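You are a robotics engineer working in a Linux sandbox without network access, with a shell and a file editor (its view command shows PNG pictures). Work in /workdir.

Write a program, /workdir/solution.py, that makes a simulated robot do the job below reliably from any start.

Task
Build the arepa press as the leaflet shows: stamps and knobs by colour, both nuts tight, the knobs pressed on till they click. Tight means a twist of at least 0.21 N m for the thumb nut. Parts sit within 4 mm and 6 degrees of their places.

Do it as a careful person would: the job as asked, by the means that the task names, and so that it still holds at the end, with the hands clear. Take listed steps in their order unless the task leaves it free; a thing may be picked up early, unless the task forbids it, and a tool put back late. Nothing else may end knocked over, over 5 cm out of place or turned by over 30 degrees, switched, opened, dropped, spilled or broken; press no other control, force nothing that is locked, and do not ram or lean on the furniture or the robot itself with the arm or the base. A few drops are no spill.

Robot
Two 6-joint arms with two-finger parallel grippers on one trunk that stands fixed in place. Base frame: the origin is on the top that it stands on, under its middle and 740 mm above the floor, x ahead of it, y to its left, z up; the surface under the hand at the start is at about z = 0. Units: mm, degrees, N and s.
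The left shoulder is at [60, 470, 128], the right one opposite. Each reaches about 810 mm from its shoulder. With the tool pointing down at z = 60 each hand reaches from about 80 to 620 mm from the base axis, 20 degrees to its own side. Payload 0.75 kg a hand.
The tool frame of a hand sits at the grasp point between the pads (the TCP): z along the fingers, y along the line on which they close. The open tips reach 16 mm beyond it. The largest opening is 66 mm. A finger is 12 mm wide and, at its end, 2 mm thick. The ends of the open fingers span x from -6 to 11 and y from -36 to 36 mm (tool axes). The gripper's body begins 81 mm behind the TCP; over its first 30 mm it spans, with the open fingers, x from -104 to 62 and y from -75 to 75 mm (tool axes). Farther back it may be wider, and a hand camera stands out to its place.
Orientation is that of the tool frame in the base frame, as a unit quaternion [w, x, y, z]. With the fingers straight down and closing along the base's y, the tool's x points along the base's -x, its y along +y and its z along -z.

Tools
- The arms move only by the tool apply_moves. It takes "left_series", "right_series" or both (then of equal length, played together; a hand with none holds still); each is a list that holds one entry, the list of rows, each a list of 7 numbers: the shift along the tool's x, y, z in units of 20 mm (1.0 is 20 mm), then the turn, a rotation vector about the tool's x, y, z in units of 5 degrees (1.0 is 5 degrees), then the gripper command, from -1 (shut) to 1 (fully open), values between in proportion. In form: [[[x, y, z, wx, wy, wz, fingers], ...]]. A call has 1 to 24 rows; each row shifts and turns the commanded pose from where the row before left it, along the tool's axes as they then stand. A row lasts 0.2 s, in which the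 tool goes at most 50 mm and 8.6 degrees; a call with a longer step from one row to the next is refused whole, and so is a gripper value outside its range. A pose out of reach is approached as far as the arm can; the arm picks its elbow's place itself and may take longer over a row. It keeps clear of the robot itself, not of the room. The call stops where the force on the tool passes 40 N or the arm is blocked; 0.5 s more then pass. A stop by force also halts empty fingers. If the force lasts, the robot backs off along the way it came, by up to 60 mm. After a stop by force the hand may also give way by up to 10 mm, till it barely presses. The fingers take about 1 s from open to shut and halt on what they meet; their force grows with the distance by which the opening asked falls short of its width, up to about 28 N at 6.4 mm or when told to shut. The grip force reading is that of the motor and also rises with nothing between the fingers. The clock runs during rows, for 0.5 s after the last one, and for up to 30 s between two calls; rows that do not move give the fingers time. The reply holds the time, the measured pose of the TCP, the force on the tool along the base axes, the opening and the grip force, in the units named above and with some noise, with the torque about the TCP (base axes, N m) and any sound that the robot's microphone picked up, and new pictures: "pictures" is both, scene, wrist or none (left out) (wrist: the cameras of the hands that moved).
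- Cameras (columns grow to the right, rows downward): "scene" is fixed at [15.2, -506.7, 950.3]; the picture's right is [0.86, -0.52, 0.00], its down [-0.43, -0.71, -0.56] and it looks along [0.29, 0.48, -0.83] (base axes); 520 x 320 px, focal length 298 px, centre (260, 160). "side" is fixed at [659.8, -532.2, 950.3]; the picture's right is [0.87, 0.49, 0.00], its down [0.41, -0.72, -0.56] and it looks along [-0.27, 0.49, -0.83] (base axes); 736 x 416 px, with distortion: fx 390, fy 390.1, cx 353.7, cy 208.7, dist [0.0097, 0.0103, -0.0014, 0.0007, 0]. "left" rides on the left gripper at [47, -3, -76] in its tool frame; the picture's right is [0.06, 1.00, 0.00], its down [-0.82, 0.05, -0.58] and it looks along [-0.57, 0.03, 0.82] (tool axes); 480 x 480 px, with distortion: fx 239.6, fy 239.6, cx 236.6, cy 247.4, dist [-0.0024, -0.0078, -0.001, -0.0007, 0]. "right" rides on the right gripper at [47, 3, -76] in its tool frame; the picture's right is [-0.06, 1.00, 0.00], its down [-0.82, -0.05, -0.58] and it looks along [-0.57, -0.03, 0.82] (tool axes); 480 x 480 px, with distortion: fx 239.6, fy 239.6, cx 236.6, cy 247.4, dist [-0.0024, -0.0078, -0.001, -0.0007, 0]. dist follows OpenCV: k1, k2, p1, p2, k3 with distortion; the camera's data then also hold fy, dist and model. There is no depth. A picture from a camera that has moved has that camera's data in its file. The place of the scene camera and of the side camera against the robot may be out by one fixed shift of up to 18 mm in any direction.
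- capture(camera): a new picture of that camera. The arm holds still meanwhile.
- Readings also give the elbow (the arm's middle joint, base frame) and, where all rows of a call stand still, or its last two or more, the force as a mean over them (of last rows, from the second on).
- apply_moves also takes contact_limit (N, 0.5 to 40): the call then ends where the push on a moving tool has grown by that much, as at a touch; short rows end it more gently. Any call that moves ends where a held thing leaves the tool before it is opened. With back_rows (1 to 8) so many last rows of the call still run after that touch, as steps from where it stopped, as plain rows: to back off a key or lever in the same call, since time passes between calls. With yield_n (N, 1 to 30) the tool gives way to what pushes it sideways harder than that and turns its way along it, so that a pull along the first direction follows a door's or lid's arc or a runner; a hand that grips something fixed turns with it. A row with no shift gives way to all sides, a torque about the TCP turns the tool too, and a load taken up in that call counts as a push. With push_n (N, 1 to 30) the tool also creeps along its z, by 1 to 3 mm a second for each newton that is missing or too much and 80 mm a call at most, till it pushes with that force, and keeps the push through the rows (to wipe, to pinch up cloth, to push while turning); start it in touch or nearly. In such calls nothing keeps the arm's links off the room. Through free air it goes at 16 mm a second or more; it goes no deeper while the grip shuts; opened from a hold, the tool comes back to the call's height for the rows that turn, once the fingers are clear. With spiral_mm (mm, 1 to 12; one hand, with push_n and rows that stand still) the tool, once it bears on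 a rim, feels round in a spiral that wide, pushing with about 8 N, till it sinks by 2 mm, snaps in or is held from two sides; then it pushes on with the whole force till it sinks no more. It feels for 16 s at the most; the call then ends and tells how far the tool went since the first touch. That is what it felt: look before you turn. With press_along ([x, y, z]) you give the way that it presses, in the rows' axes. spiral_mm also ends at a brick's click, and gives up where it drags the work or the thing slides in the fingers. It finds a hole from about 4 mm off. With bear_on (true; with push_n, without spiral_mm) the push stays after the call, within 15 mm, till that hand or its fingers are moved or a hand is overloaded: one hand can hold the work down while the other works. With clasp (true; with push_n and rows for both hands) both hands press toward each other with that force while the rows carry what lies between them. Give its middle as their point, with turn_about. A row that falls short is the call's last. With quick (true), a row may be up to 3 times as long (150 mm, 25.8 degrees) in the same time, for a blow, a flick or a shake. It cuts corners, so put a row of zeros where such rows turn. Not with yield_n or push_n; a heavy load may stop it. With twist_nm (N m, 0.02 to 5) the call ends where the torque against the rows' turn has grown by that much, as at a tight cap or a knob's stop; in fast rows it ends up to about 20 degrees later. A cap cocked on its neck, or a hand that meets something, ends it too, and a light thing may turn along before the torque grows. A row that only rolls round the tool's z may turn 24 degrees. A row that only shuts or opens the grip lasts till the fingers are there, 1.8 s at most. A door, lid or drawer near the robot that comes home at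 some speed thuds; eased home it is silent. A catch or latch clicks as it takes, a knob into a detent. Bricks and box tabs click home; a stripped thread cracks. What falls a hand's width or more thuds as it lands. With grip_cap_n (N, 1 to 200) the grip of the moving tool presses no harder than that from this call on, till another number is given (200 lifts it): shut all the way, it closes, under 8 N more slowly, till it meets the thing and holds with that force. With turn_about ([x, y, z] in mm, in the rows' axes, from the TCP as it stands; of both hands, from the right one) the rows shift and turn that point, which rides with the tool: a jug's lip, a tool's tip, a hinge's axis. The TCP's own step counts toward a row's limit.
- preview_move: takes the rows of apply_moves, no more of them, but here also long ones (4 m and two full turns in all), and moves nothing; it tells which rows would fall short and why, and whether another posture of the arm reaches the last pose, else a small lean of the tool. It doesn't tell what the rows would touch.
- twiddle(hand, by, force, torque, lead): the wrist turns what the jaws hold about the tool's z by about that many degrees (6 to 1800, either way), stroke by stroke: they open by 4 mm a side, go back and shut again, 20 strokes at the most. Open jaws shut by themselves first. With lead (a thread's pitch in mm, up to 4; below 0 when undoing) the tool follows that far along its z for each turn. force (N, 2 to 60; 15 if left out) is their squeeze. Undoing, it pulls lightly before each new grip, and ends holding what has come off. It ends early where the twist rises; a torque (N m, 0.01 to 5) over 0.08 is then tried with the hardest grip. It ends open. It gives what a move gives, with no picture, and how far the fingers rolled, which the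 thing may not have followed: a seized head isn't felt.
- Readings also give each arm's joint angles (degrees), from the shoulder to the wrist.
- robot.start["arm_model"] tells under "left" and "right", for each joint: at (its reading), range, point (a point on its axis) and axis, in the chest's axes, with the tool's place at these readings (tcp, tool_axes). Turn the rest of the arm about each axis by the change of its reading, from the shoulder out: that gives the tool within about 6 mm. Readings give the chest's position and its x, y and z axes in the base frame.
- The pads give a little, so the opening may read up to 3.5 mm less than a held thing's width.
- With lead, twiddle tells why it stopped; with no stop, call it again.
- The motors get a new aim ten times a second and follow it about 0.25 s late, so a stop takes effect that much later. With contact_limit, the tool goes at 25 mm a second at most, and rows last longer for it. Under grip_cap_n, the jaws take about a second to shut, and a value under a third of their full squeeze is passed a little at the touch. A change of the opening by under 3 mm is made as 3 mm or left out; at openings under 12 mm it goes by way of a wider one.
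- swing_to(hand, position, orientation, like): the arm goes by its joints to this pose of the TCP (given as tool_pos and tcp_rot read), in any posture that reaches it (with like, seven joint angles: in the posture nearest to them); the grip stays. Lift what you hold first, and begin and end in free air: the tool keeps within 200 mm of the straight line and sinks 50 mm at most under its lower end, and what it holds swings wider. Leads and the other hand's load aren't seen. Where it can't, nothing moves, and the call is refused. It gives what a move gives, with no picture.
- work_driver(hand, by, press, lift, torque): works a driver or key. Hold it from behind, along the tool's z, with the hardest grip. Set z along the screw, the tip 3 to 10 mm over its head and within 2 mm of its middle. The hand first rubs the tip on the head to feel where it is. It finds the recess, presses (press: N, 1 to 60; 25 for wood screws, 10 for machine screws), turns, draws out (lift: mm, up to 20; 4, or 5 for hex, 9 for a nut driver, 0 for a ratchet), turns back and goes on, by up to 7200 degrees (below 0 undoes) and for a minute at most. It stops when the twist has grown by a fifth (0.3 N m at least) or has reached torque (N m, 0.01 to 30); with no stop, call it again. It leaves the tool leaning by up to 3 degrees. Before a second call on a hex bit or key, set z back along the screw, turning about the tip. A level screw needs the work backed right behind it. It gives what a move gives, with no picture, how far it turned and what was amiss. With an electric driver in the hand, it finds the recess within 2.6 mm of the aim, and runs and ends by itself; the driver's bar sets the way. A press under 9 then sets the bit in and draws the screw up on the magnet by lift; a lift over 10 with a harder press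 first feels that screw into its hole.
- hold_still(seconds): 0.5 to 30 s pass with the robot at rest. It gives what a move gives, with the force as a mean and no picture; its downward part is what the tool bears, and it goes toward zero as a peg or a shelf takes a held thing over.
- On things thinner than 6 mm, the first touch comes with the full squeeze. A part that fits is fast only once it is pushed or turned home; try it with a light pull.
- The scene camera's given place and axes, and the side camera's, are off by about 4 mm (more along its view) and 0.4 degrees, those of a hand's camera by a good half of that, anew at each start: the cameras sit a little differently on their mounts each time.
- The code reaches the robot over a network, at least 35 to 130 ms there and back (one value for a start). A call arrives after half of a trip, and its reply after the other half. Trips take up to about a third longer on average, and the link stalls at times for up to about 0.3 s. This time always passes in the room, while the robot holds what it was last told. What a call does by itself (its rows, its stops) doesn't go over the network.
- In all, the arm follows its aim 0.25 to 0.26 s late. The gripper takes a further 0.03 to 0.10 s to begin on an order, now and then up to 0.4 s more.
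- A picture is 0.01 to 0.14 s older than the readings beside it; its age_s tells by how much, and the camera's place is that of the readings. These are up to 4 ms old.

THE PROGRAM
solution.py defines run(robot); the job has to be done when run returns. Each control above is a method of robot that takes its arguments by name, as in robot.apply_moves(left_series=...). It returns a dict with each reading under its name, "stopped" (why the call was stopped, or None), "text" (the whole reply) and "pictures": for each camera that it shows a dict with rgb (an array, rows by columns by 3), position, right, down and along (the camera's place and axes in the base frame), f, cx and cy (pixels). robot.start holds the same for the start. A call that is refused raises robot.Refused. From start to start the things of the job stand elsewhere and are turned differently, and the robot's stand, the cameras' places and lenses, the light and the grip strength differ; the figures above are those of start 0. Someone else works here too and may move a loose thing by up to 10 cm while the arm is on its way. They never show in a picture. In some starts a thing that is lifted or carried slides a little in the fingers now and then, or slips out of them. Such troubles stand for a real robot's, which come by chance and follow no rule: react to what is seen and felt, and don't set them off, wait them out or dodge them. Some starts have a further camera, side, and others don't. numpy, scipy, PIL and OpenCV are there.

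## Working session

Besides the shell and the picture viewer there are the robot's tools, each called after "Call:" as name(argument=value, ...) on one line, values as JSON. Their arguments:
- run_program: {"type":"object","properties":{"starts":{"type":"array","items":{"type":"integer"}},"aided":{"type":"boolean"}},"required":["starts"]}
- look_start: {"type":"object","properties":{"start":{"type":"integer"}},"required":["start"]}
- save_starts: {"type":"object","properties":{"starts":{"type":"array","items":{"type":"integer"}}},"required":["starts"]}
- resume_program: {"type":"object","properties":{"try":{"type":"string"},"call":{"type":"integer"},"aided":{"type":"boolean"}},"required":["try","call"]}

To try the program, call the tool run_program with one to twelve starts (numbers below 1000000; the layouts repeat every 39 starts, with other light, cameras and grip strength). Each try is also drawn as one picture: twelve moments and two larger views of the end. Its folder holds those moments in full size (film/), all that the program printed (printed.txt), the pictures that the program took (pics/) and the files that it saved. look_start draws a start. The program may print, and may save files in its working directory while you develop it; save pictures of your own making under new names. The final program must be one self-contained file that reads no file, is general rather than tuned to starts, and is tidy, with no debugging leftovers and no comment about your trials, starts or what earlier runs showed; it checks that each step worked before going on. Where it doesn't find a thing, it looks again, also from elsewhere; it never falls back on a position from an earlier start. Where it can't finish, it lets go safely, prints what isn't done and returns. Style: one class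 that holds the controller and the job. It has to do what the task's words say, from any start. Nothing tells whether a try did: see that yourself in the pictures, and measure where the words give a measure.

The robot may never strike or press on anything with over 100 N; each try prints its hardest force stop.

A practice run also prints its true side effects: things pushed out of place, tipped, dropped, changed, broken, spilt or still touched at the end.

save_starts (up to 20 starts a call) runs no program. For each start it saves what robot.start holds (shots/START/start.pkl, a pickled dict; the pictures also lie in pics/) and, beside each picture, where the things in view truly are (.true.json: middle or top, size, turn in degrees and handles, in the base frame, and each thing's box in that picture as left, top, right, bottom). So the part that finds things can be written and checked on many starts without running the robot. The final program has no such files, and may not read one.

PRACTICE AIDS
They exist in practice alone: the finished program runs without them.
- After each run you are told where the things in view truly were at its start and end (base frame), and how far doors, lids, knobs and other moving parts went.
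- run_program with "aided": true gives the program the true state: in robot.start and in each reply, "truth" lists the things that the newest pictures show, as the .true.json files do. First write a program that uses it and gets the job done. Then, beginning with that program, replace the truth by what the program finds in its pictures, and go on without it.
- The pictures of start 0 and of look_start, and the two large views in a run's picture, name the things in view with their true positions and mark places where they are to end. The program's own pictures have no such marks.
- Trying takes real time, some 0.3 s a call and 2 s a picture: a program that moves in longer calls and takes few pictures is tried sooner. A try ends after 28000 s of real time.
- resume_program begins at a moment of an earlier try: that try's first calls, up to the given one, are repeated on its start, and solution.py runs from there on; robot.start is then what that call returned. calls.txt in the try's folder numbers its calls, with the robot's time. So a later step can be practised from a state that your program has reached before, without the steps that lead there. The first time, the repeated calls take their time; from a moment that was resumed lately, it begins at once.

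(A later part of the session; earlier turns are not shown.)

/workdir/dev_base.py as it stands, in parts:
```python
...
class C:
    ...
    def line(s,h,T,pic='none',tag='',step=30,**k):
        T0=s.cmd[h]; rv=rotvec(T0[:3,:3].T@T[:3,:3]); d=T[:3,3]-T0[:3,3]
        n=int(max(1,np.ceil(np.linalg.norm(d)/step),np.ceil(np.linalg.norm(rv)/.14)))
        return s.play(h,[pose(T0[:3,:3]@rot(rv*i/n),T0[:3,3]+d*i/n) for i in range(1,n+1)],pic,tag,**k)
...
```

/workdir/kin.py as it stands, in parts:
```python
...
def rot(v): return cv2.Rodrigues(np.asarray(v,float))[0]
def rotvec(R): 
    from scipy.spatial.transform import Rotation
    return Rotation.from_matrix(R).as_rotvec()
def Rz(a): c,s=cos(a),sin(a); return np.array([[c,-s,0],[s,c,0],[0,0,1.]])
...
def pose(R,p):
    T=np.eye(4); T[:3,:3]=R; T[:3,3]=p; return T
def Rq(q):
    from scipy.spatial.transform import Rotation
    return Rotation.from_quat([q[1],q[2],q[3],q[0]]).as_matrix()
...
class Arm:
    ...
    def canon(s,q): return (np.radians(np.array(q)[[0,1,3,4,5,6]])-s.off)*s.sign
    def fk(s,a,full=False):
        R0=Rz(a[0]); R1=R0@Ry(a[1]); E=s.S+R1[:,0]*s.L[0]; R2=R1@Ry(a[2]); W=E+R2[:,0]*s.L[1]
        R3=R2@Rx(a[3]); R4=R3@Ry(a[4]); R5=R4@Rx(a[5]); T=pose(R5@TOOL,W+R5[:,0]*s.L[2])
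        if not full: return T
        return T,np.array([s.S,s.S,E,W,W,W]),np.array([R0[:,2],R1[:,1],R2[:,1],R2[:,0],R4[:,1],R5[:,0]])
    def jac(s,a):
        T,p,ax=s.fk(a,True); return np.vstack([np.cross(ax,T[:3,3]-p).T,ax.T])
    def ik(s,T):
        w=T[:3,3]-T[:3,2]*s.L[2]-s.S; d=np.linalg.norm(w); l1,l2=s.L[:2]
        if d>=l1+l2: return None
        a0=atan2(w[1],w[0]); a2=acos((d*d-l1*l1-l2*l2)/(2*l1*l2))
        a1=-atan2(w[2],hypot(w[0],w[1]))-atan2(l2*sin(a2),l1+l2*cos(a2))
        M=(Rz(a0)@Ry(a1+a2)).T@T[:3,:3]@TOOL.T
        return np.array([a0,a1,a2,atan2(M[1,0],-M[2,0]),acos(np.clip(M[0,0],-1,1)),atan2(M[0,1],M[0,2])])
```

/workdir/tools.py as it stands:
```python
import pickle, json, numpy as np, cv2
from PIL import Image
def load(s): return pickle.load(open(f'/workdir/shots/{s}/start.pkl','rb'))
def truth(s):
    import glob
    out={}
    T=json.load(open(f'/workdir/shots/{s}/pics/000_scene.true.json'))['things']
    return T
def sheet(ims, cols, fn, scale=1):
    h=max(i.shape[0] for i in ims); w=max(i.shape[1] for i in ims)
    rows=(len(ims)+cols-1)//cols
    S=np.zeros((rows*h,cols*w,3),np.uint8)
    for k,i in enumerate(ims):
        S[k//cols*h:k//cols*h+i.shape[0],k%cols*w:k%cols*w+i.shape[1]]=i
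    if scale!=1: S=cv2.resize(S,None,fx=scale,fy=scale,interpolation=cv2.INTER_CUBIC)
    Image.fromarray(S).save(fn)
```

View /workdir/tmp/a.png

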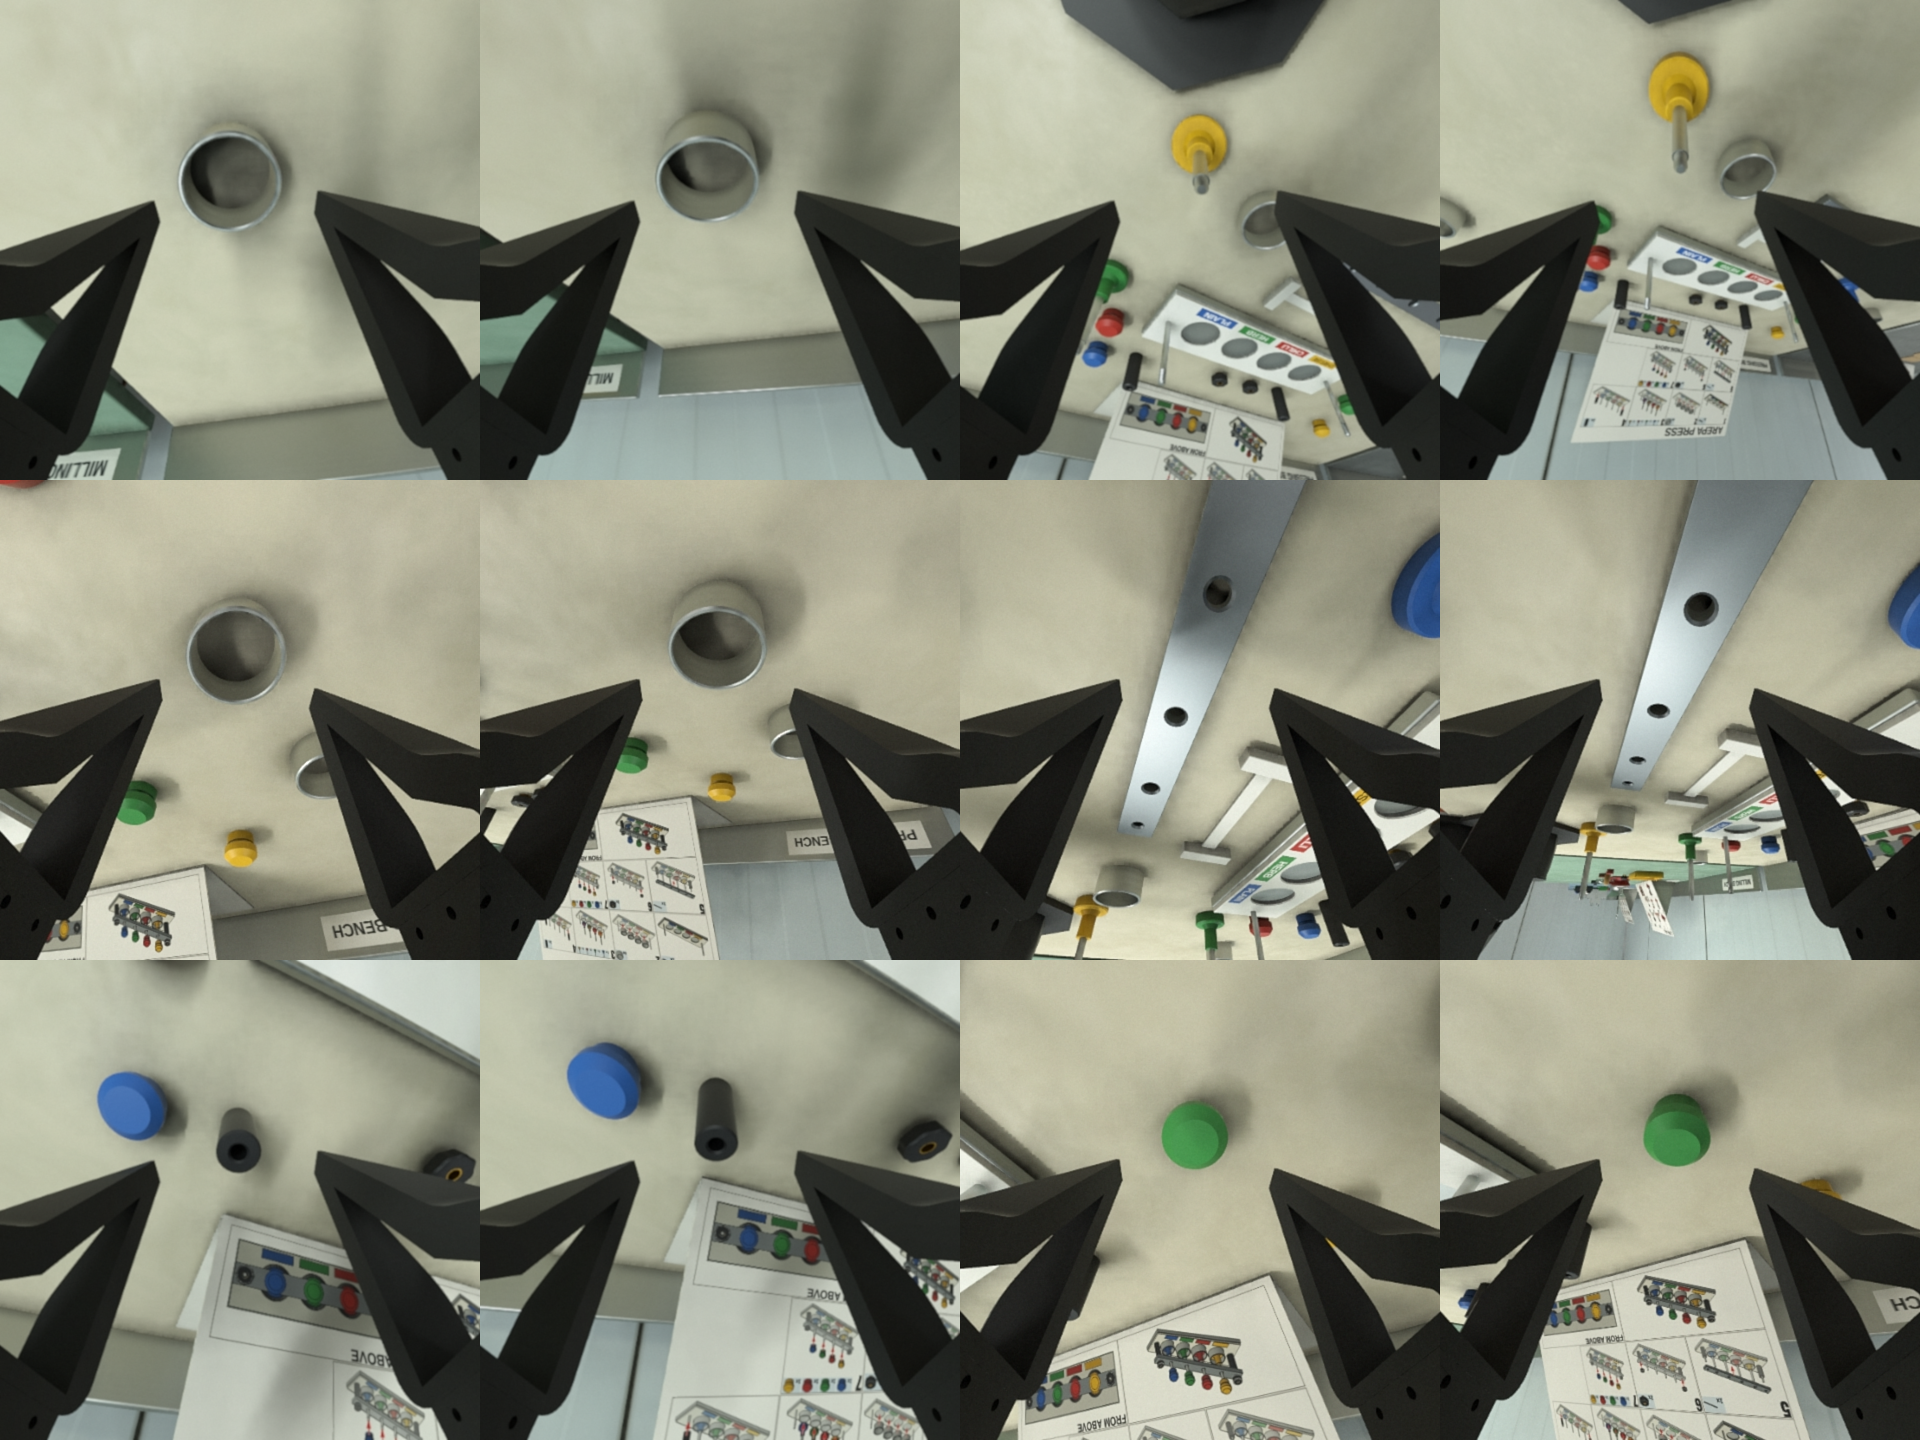

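```bash
cd /workdir; cat >> tools.py <<'E'
from kin import *
np.set_printoptions(suppress=True,precision=2,linewidth=200)
def camT(c): 
    R=np.array([c['right'],c['down'],c['along']]).T; u,_,v=np.linalg.svd(R); return pose(u@v,c['position'])
def Kof(c): return np.array([[c['f'],0,c['cx']],[0,c.get('fy',c['f']),c['cy']],[0,0,1.]])
def proj(c,T,P):
    P=np.asarray(P,float); X=(P.reshape(-1,3)-T[:3,3])@T[:3,:3]
    z=np.maximum(X[:,2],1e-3); x,y=X[:,0]/z,X[:,1]/z
    k1,k2,p1,p2,k3=c.get('dist',np.zeros(5)); r2=np.minimum(x*x+y*y,3); g=1+k1*r2+k2*r2*r2+k3*r2**3
    u=x*g+2*p1*x*y+p2*(r2+2*x*x); v=y*g+p1*(r2+2*y*y)+2*p2*x*y
    return np.stack([c['f']*u+c['cx'],c.get('fy',c['f'])*v+c['cy']],-1).reshape(P.shape[:-1]+(2,))
def rectify(c,T,B,z,xr,yr,s):
    X,Y=np.meshgrid(np.arange(xr[0],xr[1],1/s),np.arange(yr[1],yr[0],-1/s))
    P=np.stack([X,Y,np.full_like(X,z)],-1)@B[:3,:3].T+B[:3,3]
    uv=proj(c,T,P).astype(np.float32)
    return cv2.remap(c['rgb'],uv[...,0],uv[...,1],cv2.INTER_CUBIC)
def bedT(t): return pose(Rz(radians(t['yaw'])),[t['centre'][0],t['centre'][1],0])
E
python -c "
from tools import *
st,L=pickle.load(open('runs/004_start31/log.pkl','rb'))
B=bedT(st['truth'][0]); ims=[]
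for h,T,tag,o in [l for l in L if l[2]=='bed'][::5]:
    c=o['pictures'][h]; im=rectify(c,camT(c),B,16,(-220,220),(-80,80),1.4)
    cv2.rectangle(im,(int(38*1.4),int(26*1.4)),(int(402*1.4),int(134*1.4)),(255,0,255)); ims.append(im)
sheet(ims,3,'tmp/a.png')
h,T,tag,o=[l for l in L if l[2]=='bed'][35]; sheet([o['pictures'][h]['rgb']],1,'tmp/b.png',3)
"
```

```text
(no output)
```

View /workdir/tmp/a.png

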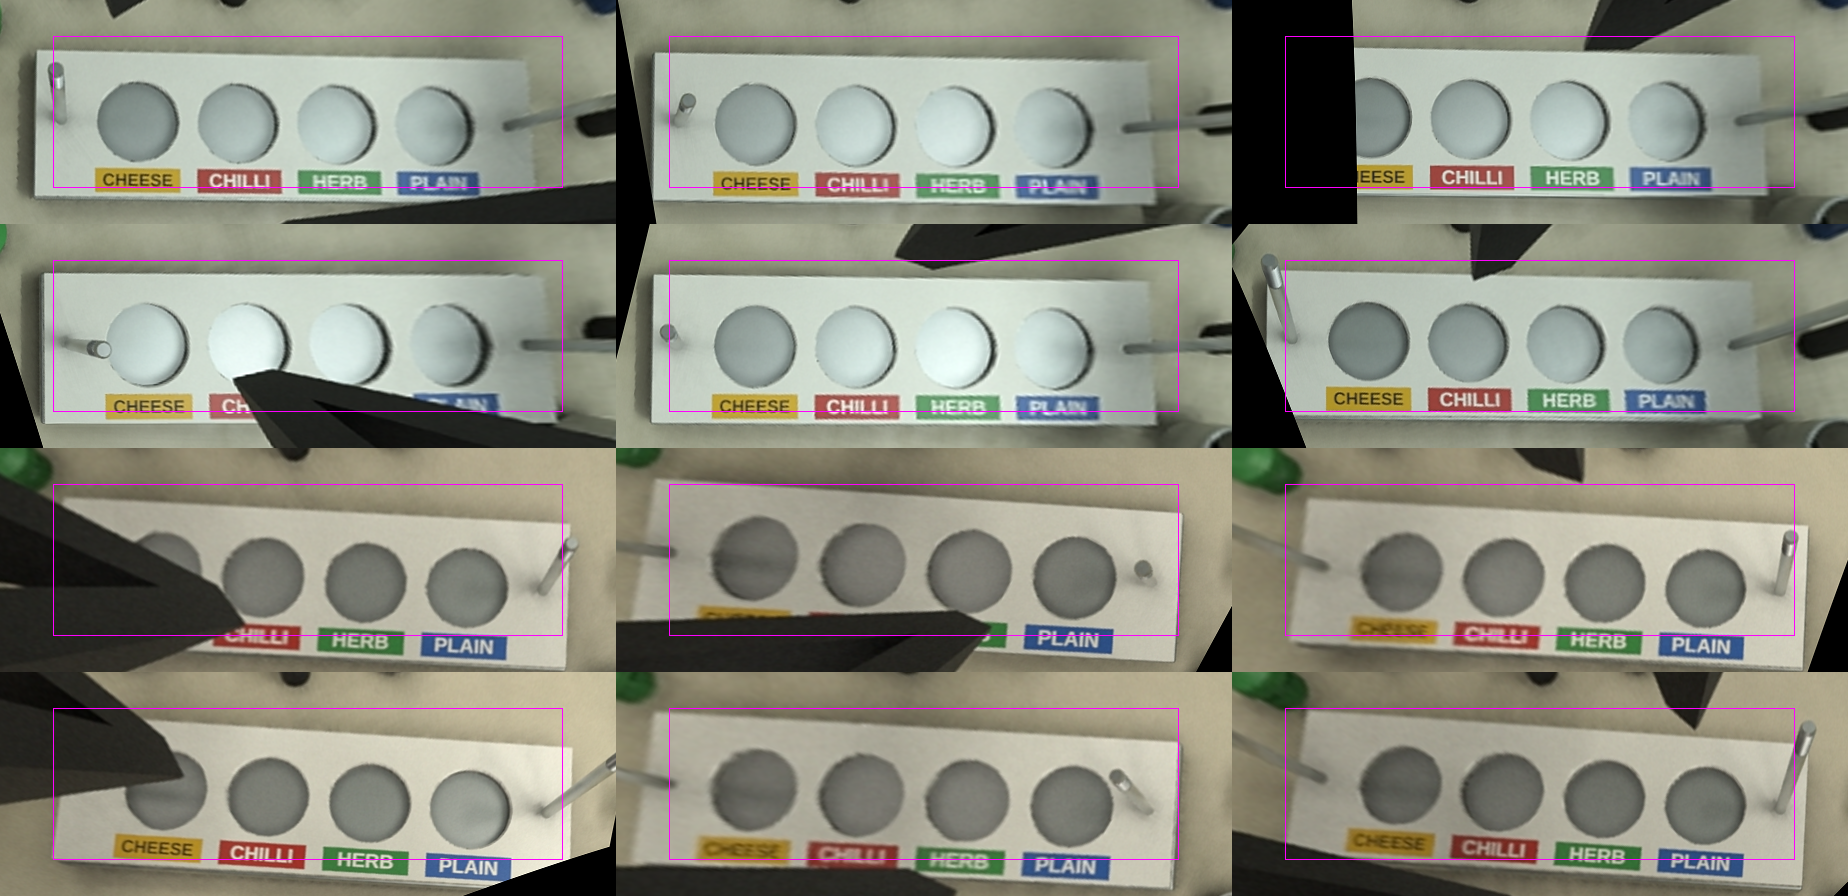

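View /workdir/tmp/b.png

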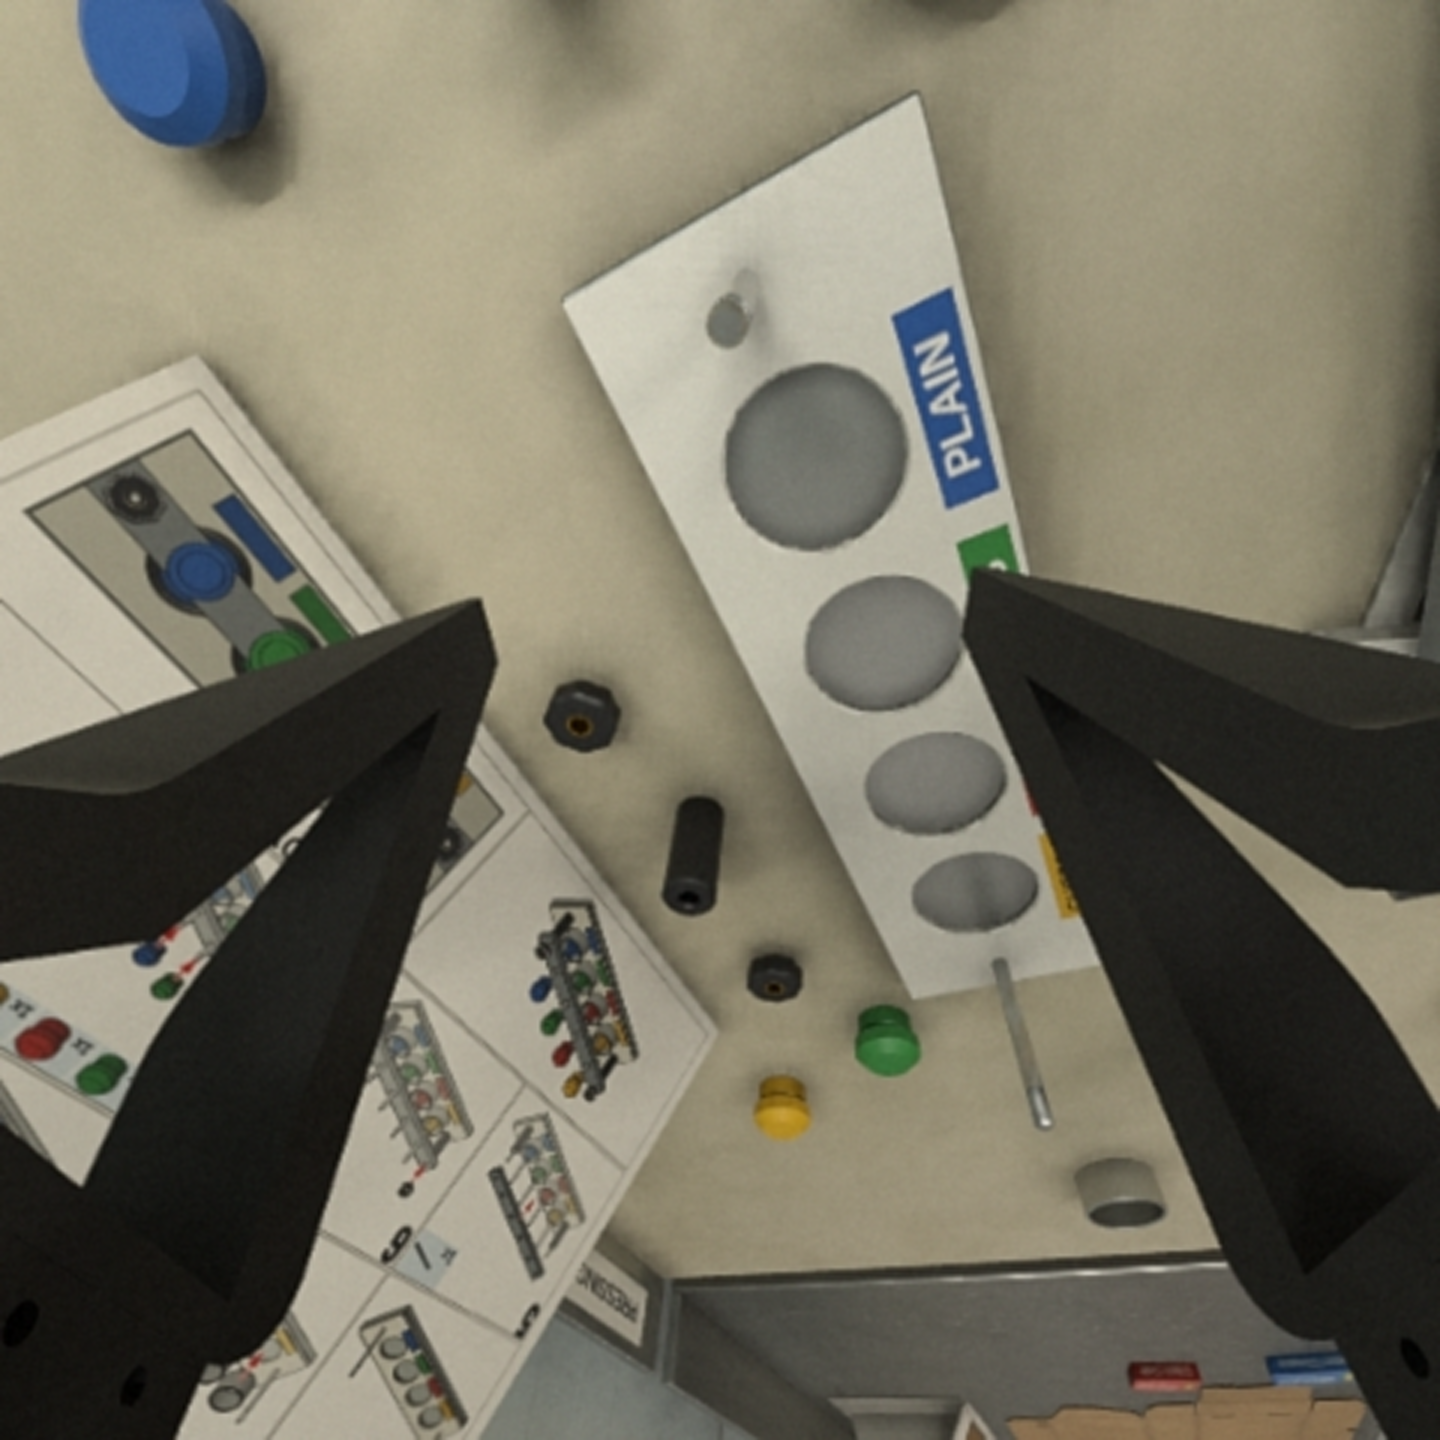

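```bash
cd /workdir; cat > calib.py <<'E'
from tools import *
from scipy.optimize import least_squares
from scipy.ndimage import map_coordinates
def colours(rgb):
    f=cv2.GaussianBlur(rgb.astype(np.float32),(0,0),.7); r,g,b=np.moveaxis(f,-1,0); v=f.max(-1)+10
    return [(np.minimum(r,g)-b)/v*((r>g*.95)&(g>r*.55)), (r-np.maximum(g,b))/v*(g<r*.6), (g-np.maximum(r,b))/v, (b-np.maximum(r,g*.9))/v]
G0=dict(pitch=72,lw=30,l0=-49,l1=-32,pr=29,py=0,x=182,y0=-54,y1=54,z=16)
def seg(a,b,n):
    a,b=np.array(a,float),np.array(b,float); t=(np.arange(n)+.5)/n
    return a+(b-a)*t[:,None], np.tile((b-a)/np.linalg.norm(b-a),(n,1))
def rect(x0,x1,y0,y1,z,d):
    c=[(x0,y0,z),(x1,y0,z),(x1,y1,z),(x0,y1,z)]; ns=[d[0],d[1],d[0],d[1]]
    S=[seg(c[i],c[(i+1)%4],ns[i]) for i in range(4)]
    return np.vstack([s[0] for s in S]),np.vstack([s[1] for s in S])
def circ(x,y,z,r,n):
    a=np.arange(n)*2*pi/n
    return np.stack([x+r*np.cos(a),y+r*np.sin(a),z+0*a],1),np.stack([-np.sin(a),np.cos(a),0*a],1)
def model(g):
    P=[];D=[];K=[]
    def add(s,k): P.append(s[0]);D.append(s[1]);K.append(np.full(len(s[0]),k))
    for i in range(4):
        x=(i-1.5)*g['pitch']
        add(rect(x-g['lw'],x+g['lw'],g['l0'],g['l1'],g['z'],(12,4)),0)
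        add(circ(x,g['py'],g['z'],g['pr'],24),1)
    add(rect(-g['x'],g['x'],g['y0'],g['y1'],g['z'],(50,16)),2)
    return np.vstack(P),np.vstack(D),np.concatenate(K)
def search(F,uv,n,R):
    t=np.arange(-R-1,R+1.01,.5); S=uv[:,None]+n[:,None]*t[None,:,None]
    tn=np.stack([-n[:,1],n[:,0]],1)
    v=sum(cv2.remap(F,(S[...,0]+k*tn[:,None,0]).astype(np.float32),(S[...,1]+k*tn[:,None,1]).astype(np.float32),cv2.INTER_LINEAR) for k in(-1,0,1))/3
    g=v[:,:-2]-v[:,2:]; i=g[:,1:-1].argmax(1)+1; r=np.arange(len(i))
    a,b,c=g[r,i-1],g[r,i],g[r,i+1]; off=np.clip(.5*(a-c)/np.minimum(a-2*b+c,-1e-9),-1,1)
    return t[i+1]+off*.5,b
def fit(c,B,g,T=None):
    rgb=c['rgb']; f=cv2.GaussianBlur(rgb.astype(np.float32),(0,0),.7); lum=f.mean(-1)
    F=[f.max(-1)-f.min(-1),-lum,lum]
    if T is None:
        T=camT(c); cols=colours(rgb); P=[];U=[]
        for i in range(4):
            p=B@[(i-1.5)*72,-40.5,16,1]; u=proj(c,T,p[:3])
            m=cv2.morphologyEx((cols[i]>.2).astype(np.uint8),cv2.MORPH_CLOSE,np.ones((5,5)))
            n,_,s,ce=cv2.connectedComponentsWithStats(m)
            k=[j for j in range(1,n) if s[j,4]>80 and np.linalg.norm(ce[j]-u)<35]
            if k: j=max(k,key=lambda j:s[j,4]); P.append(p[:3]);U.append(ce[j])
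        if len(P)<3: return None
        def res(x): return np.r_[(proj(c,pose(rot(x[3:]/300)@T[:3,:3],T[:3,3]+x[:3]),P)-U).ravel()/2,x/12]
        x=least_squares(res,np.zeros(6),loss='soft_l1').x; T=pose(rot(x[3:]/300)@T[:3,:3],T[:3,3]+x[:3])
    P,D,K=model(g); P=P@B[:3,:3].T+B[:3,3]; D=D@B[:3,:3].T
    dark=cv2.dilate((f.max(-1)<60).astype(np.uint8),np.ones((9,9)))
    for R in (6,5,3,2,2):
        uv=proj(c,T,P); d=proj(c,T,P+D)-uv; d/=np.linalg.norm(d,axis=1)[:,None]; n=np.stack([-d[:,1],d[:,0]],1)
        ok=(uv>6).all(1)&(uv<473).all(1); ok&=dark[np.clip(uv[:,1],0,479).astype(int),np.clip(uv[:,0],0,479).astype(int)]==0
        off=np.zeros(len(P)); s=off.copy()
        for k in range(3): off[K==k],s[K==k]=search(F[k],uv[K==k],n[K==k],R)
        ok&=s>np.array([8,5,5])[K]; U=uv+n*off[:,None]
        def res(x): return np.r_[((proj(c,pose(rot(x[3:]/300)@T[:3,:3],T[:3,3]+x[:3]),P[ok])-U[ok])*n[ok]).sum(1),x/50]
        r=least_squares(res,np.zeros(6),loss='cauchy',f_scale=R/5); x=r.x; T=pose(rot(x[3:]/300)@T[:3,:3],T[:3,3]+x[:3])
    return T,ok,U,n,r.fun[:-6]
if __name__=='__main__':
    V=[]
    for s in (0,8,31):
        st,L=pickle.load(open(f'runs/004_start{s}/log.pkl','rb')); B=bedT(st['truth'][0])
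        for i,(h,Tc,tag,o) in enumerate(L):
            if tag in('bed','step') and o.get('pictures'):
                c=o['pictures'][h]; r=fit(c,B,G0)
                if r and r[1].sum()>150: V.append(dict(s=s,i=i,h=h,tag=tag,c=c,B=B,r=r,q=o[h+'_joint angles'],cmd=Tc,arm=st['arm_model'][h],tool=pose(Rq(o[h+'_tcp_rot']),o[h+'_tool_pos'])))
    print(len(V)); g=dict(G0)
    for it in range(5):
        keys=['lw','l0','l1','pr','x','y0','y1']; A=[];b=[]
        for v in V:
            if v['tag']!='bed': continue
            T,ok,U,n,_=v['r']; B=v['B']
            def res(x):
                gg=dict(g); gg.update({k:g[k]+d for k,d in zip(keys,x[6:])}); P=model(gg)[0]@B[:3,:3].T+B[:3,3]
                return ((proj(v['c'],pose(rot(x[3:6]/300)@T[:3,:3],T[:3,3]+x[:3]),P[ok])-U[ok])*n[ok]).sum(1)
            N=6+len(keys); r0=res(np.zeros(N)); J=np.stack([(res(e*.01)-r0)/.01 for e in np.eye(N)],1); w=1/np.sqrt(1+(r0/.5)**2)
            J*=w[:,None]; r0=r0*w; Q=np.linalg.qr(J[:,:6])[0]; A.append(J[:,6:]-Q@(Q.T@J[:,6:])); b.append(r0-Q@(Q.T@r0))
        x=np.linalg.lstsq(np.vstack(A),-np.concatenate(b),rcond=None)[0]; g.update({k:round(float(g[k]+d),2) for k,d in zip(keys,x)}); print(g,np.concatenate(b).std())
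        for v in V: v['r']=fit(v['c'],v['B'],g,v['r'][0])
    pickle.dump((g,V),open('tmp/V.pkl','wb'))
    for v in V[::6]:
        T0=camT(v['c']); T=v['r'][0]; E=T@np.linalg.inv(T0); tt=E@v['tool']
        print(v['s'],v['h'],v['tag'],v['r'][1].sum(),np.median(abs(v['r'][4])).round(2),tt[:3,3]-v['tool'][:3,3],np.degrees(rotvec(E[:3,:3])))
    ims=[rectify(v['c'],v['r'][0],v['B'],16,(-200,200),(-70,70),3).astype(np.float32) for v in V if v['tag']=='bed']
    sheet([np.median(ims,0).astype(np.uint8)],1,'tmp/a.png')
E
time python calib.py
```

```text
277
{'pitch': 72, 'lw': 29.75, 'l0': -50.13, 'l1': -33.3, 'pr': 28.87, 'py': 0, 'x': 180.54, 'y0': -54.43, 'y1': 51.31, 'z': 16} 0.30872815257900776
{'pitch': 72, 'lw': 29.73, 'l0': -50.35, 'l1': -33.52, 'pr': 28.91, 'py': 0, 'x': 180.19, 'y0': -54.18, 'y1': 50.91, 'z': 16} 0.23834087496177983
{'pitch': 72, 'lw': 29.73, 'l0': -50.42, 'l1': -33.6, 'pr': 28.94, 'py': 0, 'x': 180.07, 'y0': -54.01, 'y1': 50.82, 'z': 16} 0.21469861076708202
{'pitch': 72, 'lw': 29.73, 'l0': -50.45, 'l1': -33.63, 'pr': 28.95, 'py': 0, 'x': 180.04, 'y0': -53.93, 'y1': 50.79, 'z': 16} 0.20565101504287042
{'pitch': 72, 'lw': 29.73, 'l0': -50.45, 'l1': -33.64, 'pr': 28.95, 'py': 0, 'x': 180.03, 'y0': -53.9, 'y1': 50.79, 'z': 16} 0.2030736602861964
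0 left bed 354 0.11 [-2.84  1.91 -7.31] [ 1.72 -2.83 -1.06]
0 left bed 317 0.13 [-0.28  3.42 -7.8 ] [ 1.91 -1.97 -1.31]
0 left bed 335 0.14 [-1.94  3.01 -8.57] [ 1.59 -2.5  -0.88]
0 left bed 323 0.15 [-4.2   2.25 -7.62] [ 1.84 -2.52 -0.83]
0 left step 317 0.16 [-4.36  2.49 -6.85] [ 1.71 -2.6  -0.89]
0 left step 312 0.16 [-4.36  2.61 -7.86] [ 1.85 -2.53 -0.94]
0 left step 308 0.16 [-4.15  2.56 -7.49] [ 1.77 -2.57 -0.98]
0 left step 314 0.16 [-4.15  2.19 -8.  ] [ 1.81 -2.56 -0.95]
0 right bed 252 0.22 [-8.76  4.88 -0.33] [ 2.99 -1.   -2.82]
0 right bed 336 0.12 [-7.26  3.67 -0.39] [ 3.06  0.5  -2.45]
0 right bed 338 0.13 [-4.84  3.67  1.43] [ 3.01  0.21 -3.49]
0 right bed 250 0.09 [-8.34  3.82 -2.25] [ 2.98 -0.41 -2.36]
0 right step 269 0.14 [-4.48  4.36  0.61] [ 3.16  0.17 -3.6 ]
0 right step 300 0.13 [-4.78  4.42  1.53] [ 2.87  0.14 -3.56]
0 right step 290 0.12 [-4.82  4.22  1.01] [ 2.92  0.09 -3.55]
0 right step 301 0.15 [-4.89  4.03  1.17] [ 2.93  0.11 -3.46]
8 left bed 268 0.12 [-8.34 -0.36 -4.9 ] [-0.18 -2.32  1.16]
8 left bed 322 0.16 [-2.04  5.11 -5.88] [ 0.4  -1.34  1.15]
8 left bed 336 0.12 [-5.11  3.97 -5.76] [-0.05 -1.5   1.02]
8 left step 327 0.16 [-2.39  3.85 -4.64] [ 0.22 -1.44  1.6 ]
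8 left step 321 0.14 [-2.42  3.94 -4.64] [ 0.32 -1.57  1.56]
8 left step 329 0.17 [-2.5   3.77 -4.57] [ 0.32 -1.42  1.62]
8 right bed 280 0.15 [-0.17 -1.56 -5.17] [-1.18 -0.2   2.37]
8 right bed 347 0.15 [-2.51 -1.18 -5.82] [-1.   -0.26  2.48]
8 right bed 331 0.14 [ 1.88 -2.24 -5.08] [-2.28 -0.37  1.84]
8 right bed 331 0.18 [-7.   -0.82 -3.16] [-0.55 -1.26  2.65]
8 right bed 313 0.13 [-5.71 -1.51 -4.93] [-0.82 -1.05  2.59]
8 right step 341 0.16 [-6.08 -1.04 -3.61] [-0.65 -0.96  2.64]
8 right step 333 0.17 [-5.33 -0.82 -3.74] [-0.44 -0.78  2.67]
8 right step 345 0.18 [-6.02 -0.93 -3.82] [-0.55 -0.96  2.67]
8 right step 348 0.17 [-5.99 -1.   -3.72] [-0.58 -0.96  2.63]
31 left bed 299 0.16 [-6.12 -9.82 -5.3 ] [-1.79 -3.72 -0.02]
31 left bed 283 0.14 [-5.85 -9.2  -4.27] [-1.5  -3.81  0.34]
31 left bed 343 0.14 [-5.78 -8.55 -3.85] [-1.25 -3.97 -0.02]
31 left bed 324 0.12 [-6.25 -9.91 -4.14] [-1.69 -3.72  0.14]
31 left step 343 0.15 [-5.39 -7.16 -3.96] [-1.05 -3.79  0.4 ]
31 left step 349 0.15 [-5.39 -7.57 -4.23] [-1.11 -3.73  0.4 ]
31 left step 342 0.15 [-5.71 -7.7  -3.32] [-1.18 -3.75  0.33]
31 left step 344 0.15 [-5.6  -7.47 -3.89] [-1.1  -3.76  0.42]
31 right bed 289 0.16 [-5.82  5.22 -8.36] [-1.73 -5.6   2.32]
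31 right bed 335 0.13 [-2.68  8.42 -6.67] [-0.02 -4.69  2.49]
31 right bed 313 0.14 [-1.96  8.16 -4.59] [-0.54 -4.89  3.35]
31 right bed 326 0.13 [-0.66  5.47 -6.29] [-1.25 -5.06  3.35]
31 right bed 295 0.16 [-3.99  8.17 -5.82] [-1.22 -5.58  2.79]
31 right step 220 0.1 [ 1.08  5.57 -6.18] [-0.58 -4.4   2.93]
31 right step 254 0.12 [ 0.85  6.3  -7.31] [-0.77 -4.59  2.77]
31 right step 218 0.1 [ 1.04  5.68 -6.55] [-0.67 -4.49  2.9 ]
real	1m48.911s
user	1m51.091s
sys	0m4.794s
```

View /workdir/tmp/a.png

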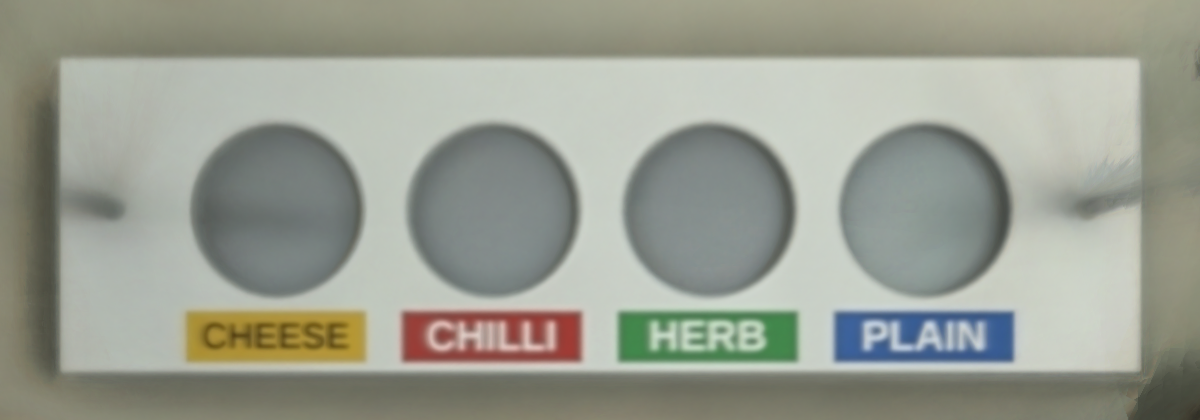

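```bash
cd /workdir; cat > c2.py <<'E'
from tools import *
g,V=pickle.load(open('tmp/V.pkl','rb'))
def axial(c,T,base,zr,w,s):
    "picture of the vertical plane through base that faces the camera"
    d=T[:3,3]-base; d[2]=0; d/=np.linalg.norm(d); u=np.cross([0,0,1],d)
    X,Z=np.meshgrid(np.arange(-w,w,1/s),np.arange(zr[1],zr[0],-1/s))
    uv=proj(c,T,base+X[...,None]*u+Z[...,None]*[0,0,1]).astype(np.float32)
    return cv2.remap(c['rgb'],uv[...,0],uv[...,1],cv2.INTER_CUBIC)
ims=[]
for v in V:
    if v['tag']!='bed': continue
    for x in(-162,162):
        T=v['r'][0]; b=(v['B']@[x,0,0,1])[:3]; d=T[:3,3]-b-[0,0,100]; el=degrees(atan2(d[2],hypot(*d[:2])))
        uv=proj(v['c'],T,b+[[0,0,0],[0,0,104]])
        if el<50 and np.linalg.norm(d)<290 and (uv>10).all() and (uv<470).all():
            im=axial(v['c'],T,b,(-5,115),12,7)
            if (im.max(-1)<50).mean()<.02:
                for z in range(0,115,10): cv2.line(im,(0,(115-z)*7),(12,(115-z)*7),(255,0,255)); cv2.putText(im,str(z),(14,(115-z)*7+4),0,.4,(255,0,255))
                cv2.putText(im,f'{el:.0f} {x}',(60,12),0,.4,(255,0,0)); ims.append(im)
print(len(ims)); sheet(ims[:11],11,'tmp/a.png')
# error model
for s in (0,8,31):
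  for h in('left','right'):
    W=[v for v in V if v['s']==s and v['h']==h and v['tag']=='bed' and v['r'][1].sum()>240]; A=Arm(W[0]['arm'],np.array([0,0,128.]))
    rows=[];ys=[];names=None
    for v in W:
        a=A.canon(v['q']); T,p,ax=A.fk(a,True); J=A.jac(a); E=v['r'][0]@np.linalg.inv(camT(v['c'])); tt=E@v['tool']
        y=np.r_[tt[:3,3]-v['tool'][:3,3],rotvec(E[:3,:3])]; R=T[:3,:3]
        lag=np.tanh((A.ik(v['cmd'])-a)/.002)
        cols={}
        for j in range(6): cols[f'q{j}']=J[:,j]*pi/180
        for j in range(3): cols[f'b{j}']=np.eye(6)[j]
        for j in range(3): cols[f't{j}']=np.r_[R[:,j],0,0,0]
        for j in range(2): cols[f'r{j}']=np.r_[0,0,0,R[:,j]*pi/180]
        for j in (1,2,4): cols[f'g{j}']=J[:,j]*(-(J[2,j]*.6+.4*np.cross(ax[j],p[3]-p[j])[2])/300)*pi/180
        for j in range(6): cols[f'l{j}']=J[:,j]*lag[j]*pi/180
        for j in range(6): cols[f's{j}']=J[:,j]*(a[j]-np.mean([A.canon(w['q'])[j] for w in W]))*pi/180
        rows.append(cols); ys.append(y)
    wt=np.array([1,1,1,300,300,300.]); Y=np.array(ys)
    print(s,h,len(W),'raw',Y[:,:3].std(0),np.degrees(Y[:,3:].std(0)))
    for use in ('qb','qbtr','qbtrg','qbtrl','qbtrs'):
        k=[n for n in rows[0] if n[0] in use]; M=np.array([[r[n] for n in k] for r in rows]).transpose(0,2,1)
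        x=np.linalg.lstsq(np.vstack([(M*wt[None,:,None]).reshape(-1,len(k)),np.eye(len(k))*.3]),np.r_[(Y*wt).ravel(),np.zeros(len(k))],rcond=None)[0]; R=Y-M@x
        print('  ',use,R[:,:3].std(0),np.degrees(R[:,3:].std(0)),' '.join(f'{n}={v:.1f}' for n,v in zip(k,x) if use=='qbtr' or use=='qb' or n[0] in 'gls'))
E
python c2.py
```

```text
18
0 left 17 raw [1.54 0.65 0.67] [0.11 0.32 0.22]
   qb [1.28 0.5  1.09] [0.19 0.2  0.13] q0=-1.1 q1=0.7 q2=-0.2 q3=2.8 q4=-0.2 q5=0.2 b0=-3.4 b1=4.3 b2=-3.1
   qbtr [0.54 0.42 0.92] [0.12 0.12 0.13] q0=-1.0 q1=0.5 q2=0.1 q3=2.7 q4=-0.0 q5=0.2 b0=-2.5 b1=0.4 b2=-2.8 t0=1.9 t1=1.8 t2=-0.1 r0=-0.1 r1=-0.4
   qbtrg [0.55 0.4  0.92] [0.11 0.12 0.13] g1=0.1 g2=0.5 g4=0.8
   qbtrl [0.56 0.39 0.86] [0.11 0.12 0.12] l0=0.0 l1=-0.0 l2=-0.1 l3=-1.4 l4=-0.0 l5=-0.1
   qbtrs [0.57 0.32 0.88] [0.11 0.12 0.11] s0=0.0 s1=-0.3 s2=-0.5 s3=-0.1 s4=-0.6 s5=-0.1
0 right 27 raw [1.78 0.76 1.83] [0.17 0.71 0.35]
   qb [1.31 0.63 1.  ] [0.15 0.43 0.06] q0=-1.3 q1=-1.2 q2=0.1 q3=1.7 q4=-1.4 q5=1.5 b0=-14.5 b1=5.2 b2=-10.7
   qbtr [1.28 0.63 0.85] [0.13 0.32 0.08] q0=-0.8 q1=-1.3 q2=-0.1 q3=2.0 q4=-1.4 q5=2.0 b0=-9.9 b1=0.1 b2=-12.6 t0=-1.4 t1=1.0 t2=0.5 r0=0.5 r1=0.4
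   qbtrg [1.28 0.65 0.84] [0.12 0.32 0.08] g1=0.2 g2=-0.1 g4=0.5
   qbtrl [1.28 0.62 0.83] [0.12 0.32 0.07] l0=-0.0 l1=0.0 l2=-0.0 l3=-0.0 l4=-0.0 l5=0.0
   qbtrs [1.23 0.6  0.86] [0.12 0.32 0.07] s0=-0.4 s1=-0.1 s2=-0.3 s3=-0.4 s4=-0.4 s5=0.0
8 left 18 raw [2.02 1.8  0.52] [0.31 0.36 0.24]
   qb [1.99 1.58 0.95] [0.08 0.16 0.07] q0=-0.7 q1=0.2 q2=0.6 q3=1.9 q4=-1.6 q5=-1.8 b0=-7.1 b1=6.2 b2=-1.6
   qbtr [0.49 0.3  0.94] [0.07 0.11 0.07] q0=-0.9 q1=-0.3 q2=0.9 q3=2.0 q4=-1.3 q5=-2.0 b0=-1.4 b1=-0.0 b2=-3.1 t0=6.4 t1=-0.6 t2=-0.6 r0=0.1 r1=-0.1
   qbtrg [0.46 0.27 0.85] [0.08 0.11 0.07] g1=-0.3 g2=-1.0 g4=1.6
   qbtrl [0.49 0.29 0.94] [0.07 0.1  0.07] l0=-0.0 l1=0.0 l2=-0.0 l3=0.1 l4=-0.0 l5=0.0
   qbtrs [0.47 0.24 0.93] [0.08 0.11 0.07] s0=-0.2 s1=-0.1 s2=0.0 s3=-0.2 s4=-0.0 s5=-0.0
8 right 28 raw [2.66 0.4  0.84] [0.42 0.38 0.21]
   qb [1.21 0.61 0.96] [0.2  0.23 0.06] q0=-0.9 q1=-0.7 q2=0.0 q3=-0.8 q4=1.1 q5=-3.4 b0=-5.4 b1=8.5 b2=-9.6
   qbtr [0.78 0.45 0.84] [0.15 0.22 0.06] q0=-0.5 q1=-0.4 q2=-0.1 q3=-0.6 q4=1.0 q5=-3.0 b0=-4.1 b1=3.4 b2=-7.6 t0=-1.8 t1=1.0 t2=0.8 r0=0.3 r1=0.0
   qbtrg [0.78 0.43 0.84] [0.14 0.23 0.06] g1=0.1 g2=0.0 g4=-0.2
   qbtrl [0.78 0.45 0.84] [0.15 0.22 0.06] l0=0.0 l1=-0.0 l2=0.0 l3=-0.0 l4=0.0 l5=0.0
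   qbtrs [0.83 0.37 0.85] [0.14 0.21 0.05] s0=0.1 s1=0.2 s2=0.1 s3=0.5 s4=0.1 s5=0.1
31 left 25 raw [1.37 1.43 1.11] [0.54 0.19 0.37]
   qb [0.73 0.37 0.74] [0.08 0.2  0.06] q0=-1.0 q1=-0.0 q2=0.3 q3=3.0 q4=-3.4 q5=-1.2 b0=-12.4 b1=-0.9 b2=-3.8
   qbtr [0.52 0.3  0.79] [0.07 0.11 0.06] q0=-1.0 q1=-0.0 q2=0.3 q3=3.1 q4=-3.1 q5=-1.2 b0=-12.4 b1=-2.7 b2=-3.7 t0=1.2 t1=-0.0 t2=0.0 r0=0.1 r1=-0.3
   qbtrg [0.51 0.31 0.75] [0.07 0.11 0.06] g1=-0.1 g2=-0.9 g4=0.9
   qbtrl [0.52 0.31 0.74] [0.08 0.11 0.05] l0=-0.0 l1=0.0 l2=-0.0 l3=-0.0 l4=-0.0 l5=-0.0
   qbtrs [0.53 0.27 0.77] [0.07 0.11 0.06] s0=0.1 s1=-0.1 s2=-0.2 s3=-0.2 s4=-0.1 s5=0.0
31 right 26 raw [2.01 1.37 0.98] [0.52 0.38 0.4 ]
   qb [1.44 1.51 1.21] [0.27 0.34 0.12] q0=1.3 q1=-0.1 q2=-0.3 q3=-4.3 q4=-1.9 q5=-1.7 b0=-10.4 b1=5.1 b2=-8.7
   qbtr [1.1  0.53 0.93] [0.18 0.32 0.11] q0=1.4 q1=-0.0 q2=-0.2 q3=-3.9 q4=-2.1 q5=-1.7 b0=-11.5 b1=2.2 b2=-6.2 t0=-2.7 t1=-1.4 t2=1.6 r0=0.4 r1=0.1
   qbtrg [1.04 0.55 0.88] [0.13 0.33 0.1 ] g1=0.5 g2=-0.7 g4=-0.3
   qbtrl [1.07 0.55 0.89] [0.17 0.31 0.11] l0=-0.0 l1=0.1 l2=-0.1 l3=-2.0 l4=-0.0 l5=0.0
   qbtrs [1.06 0.5  0.86] [0.13 0.32 0.09] s0=0.0 s1=0.5 s2=-0.0 s3=-0.2 s4=0.1 s5=0.1
```

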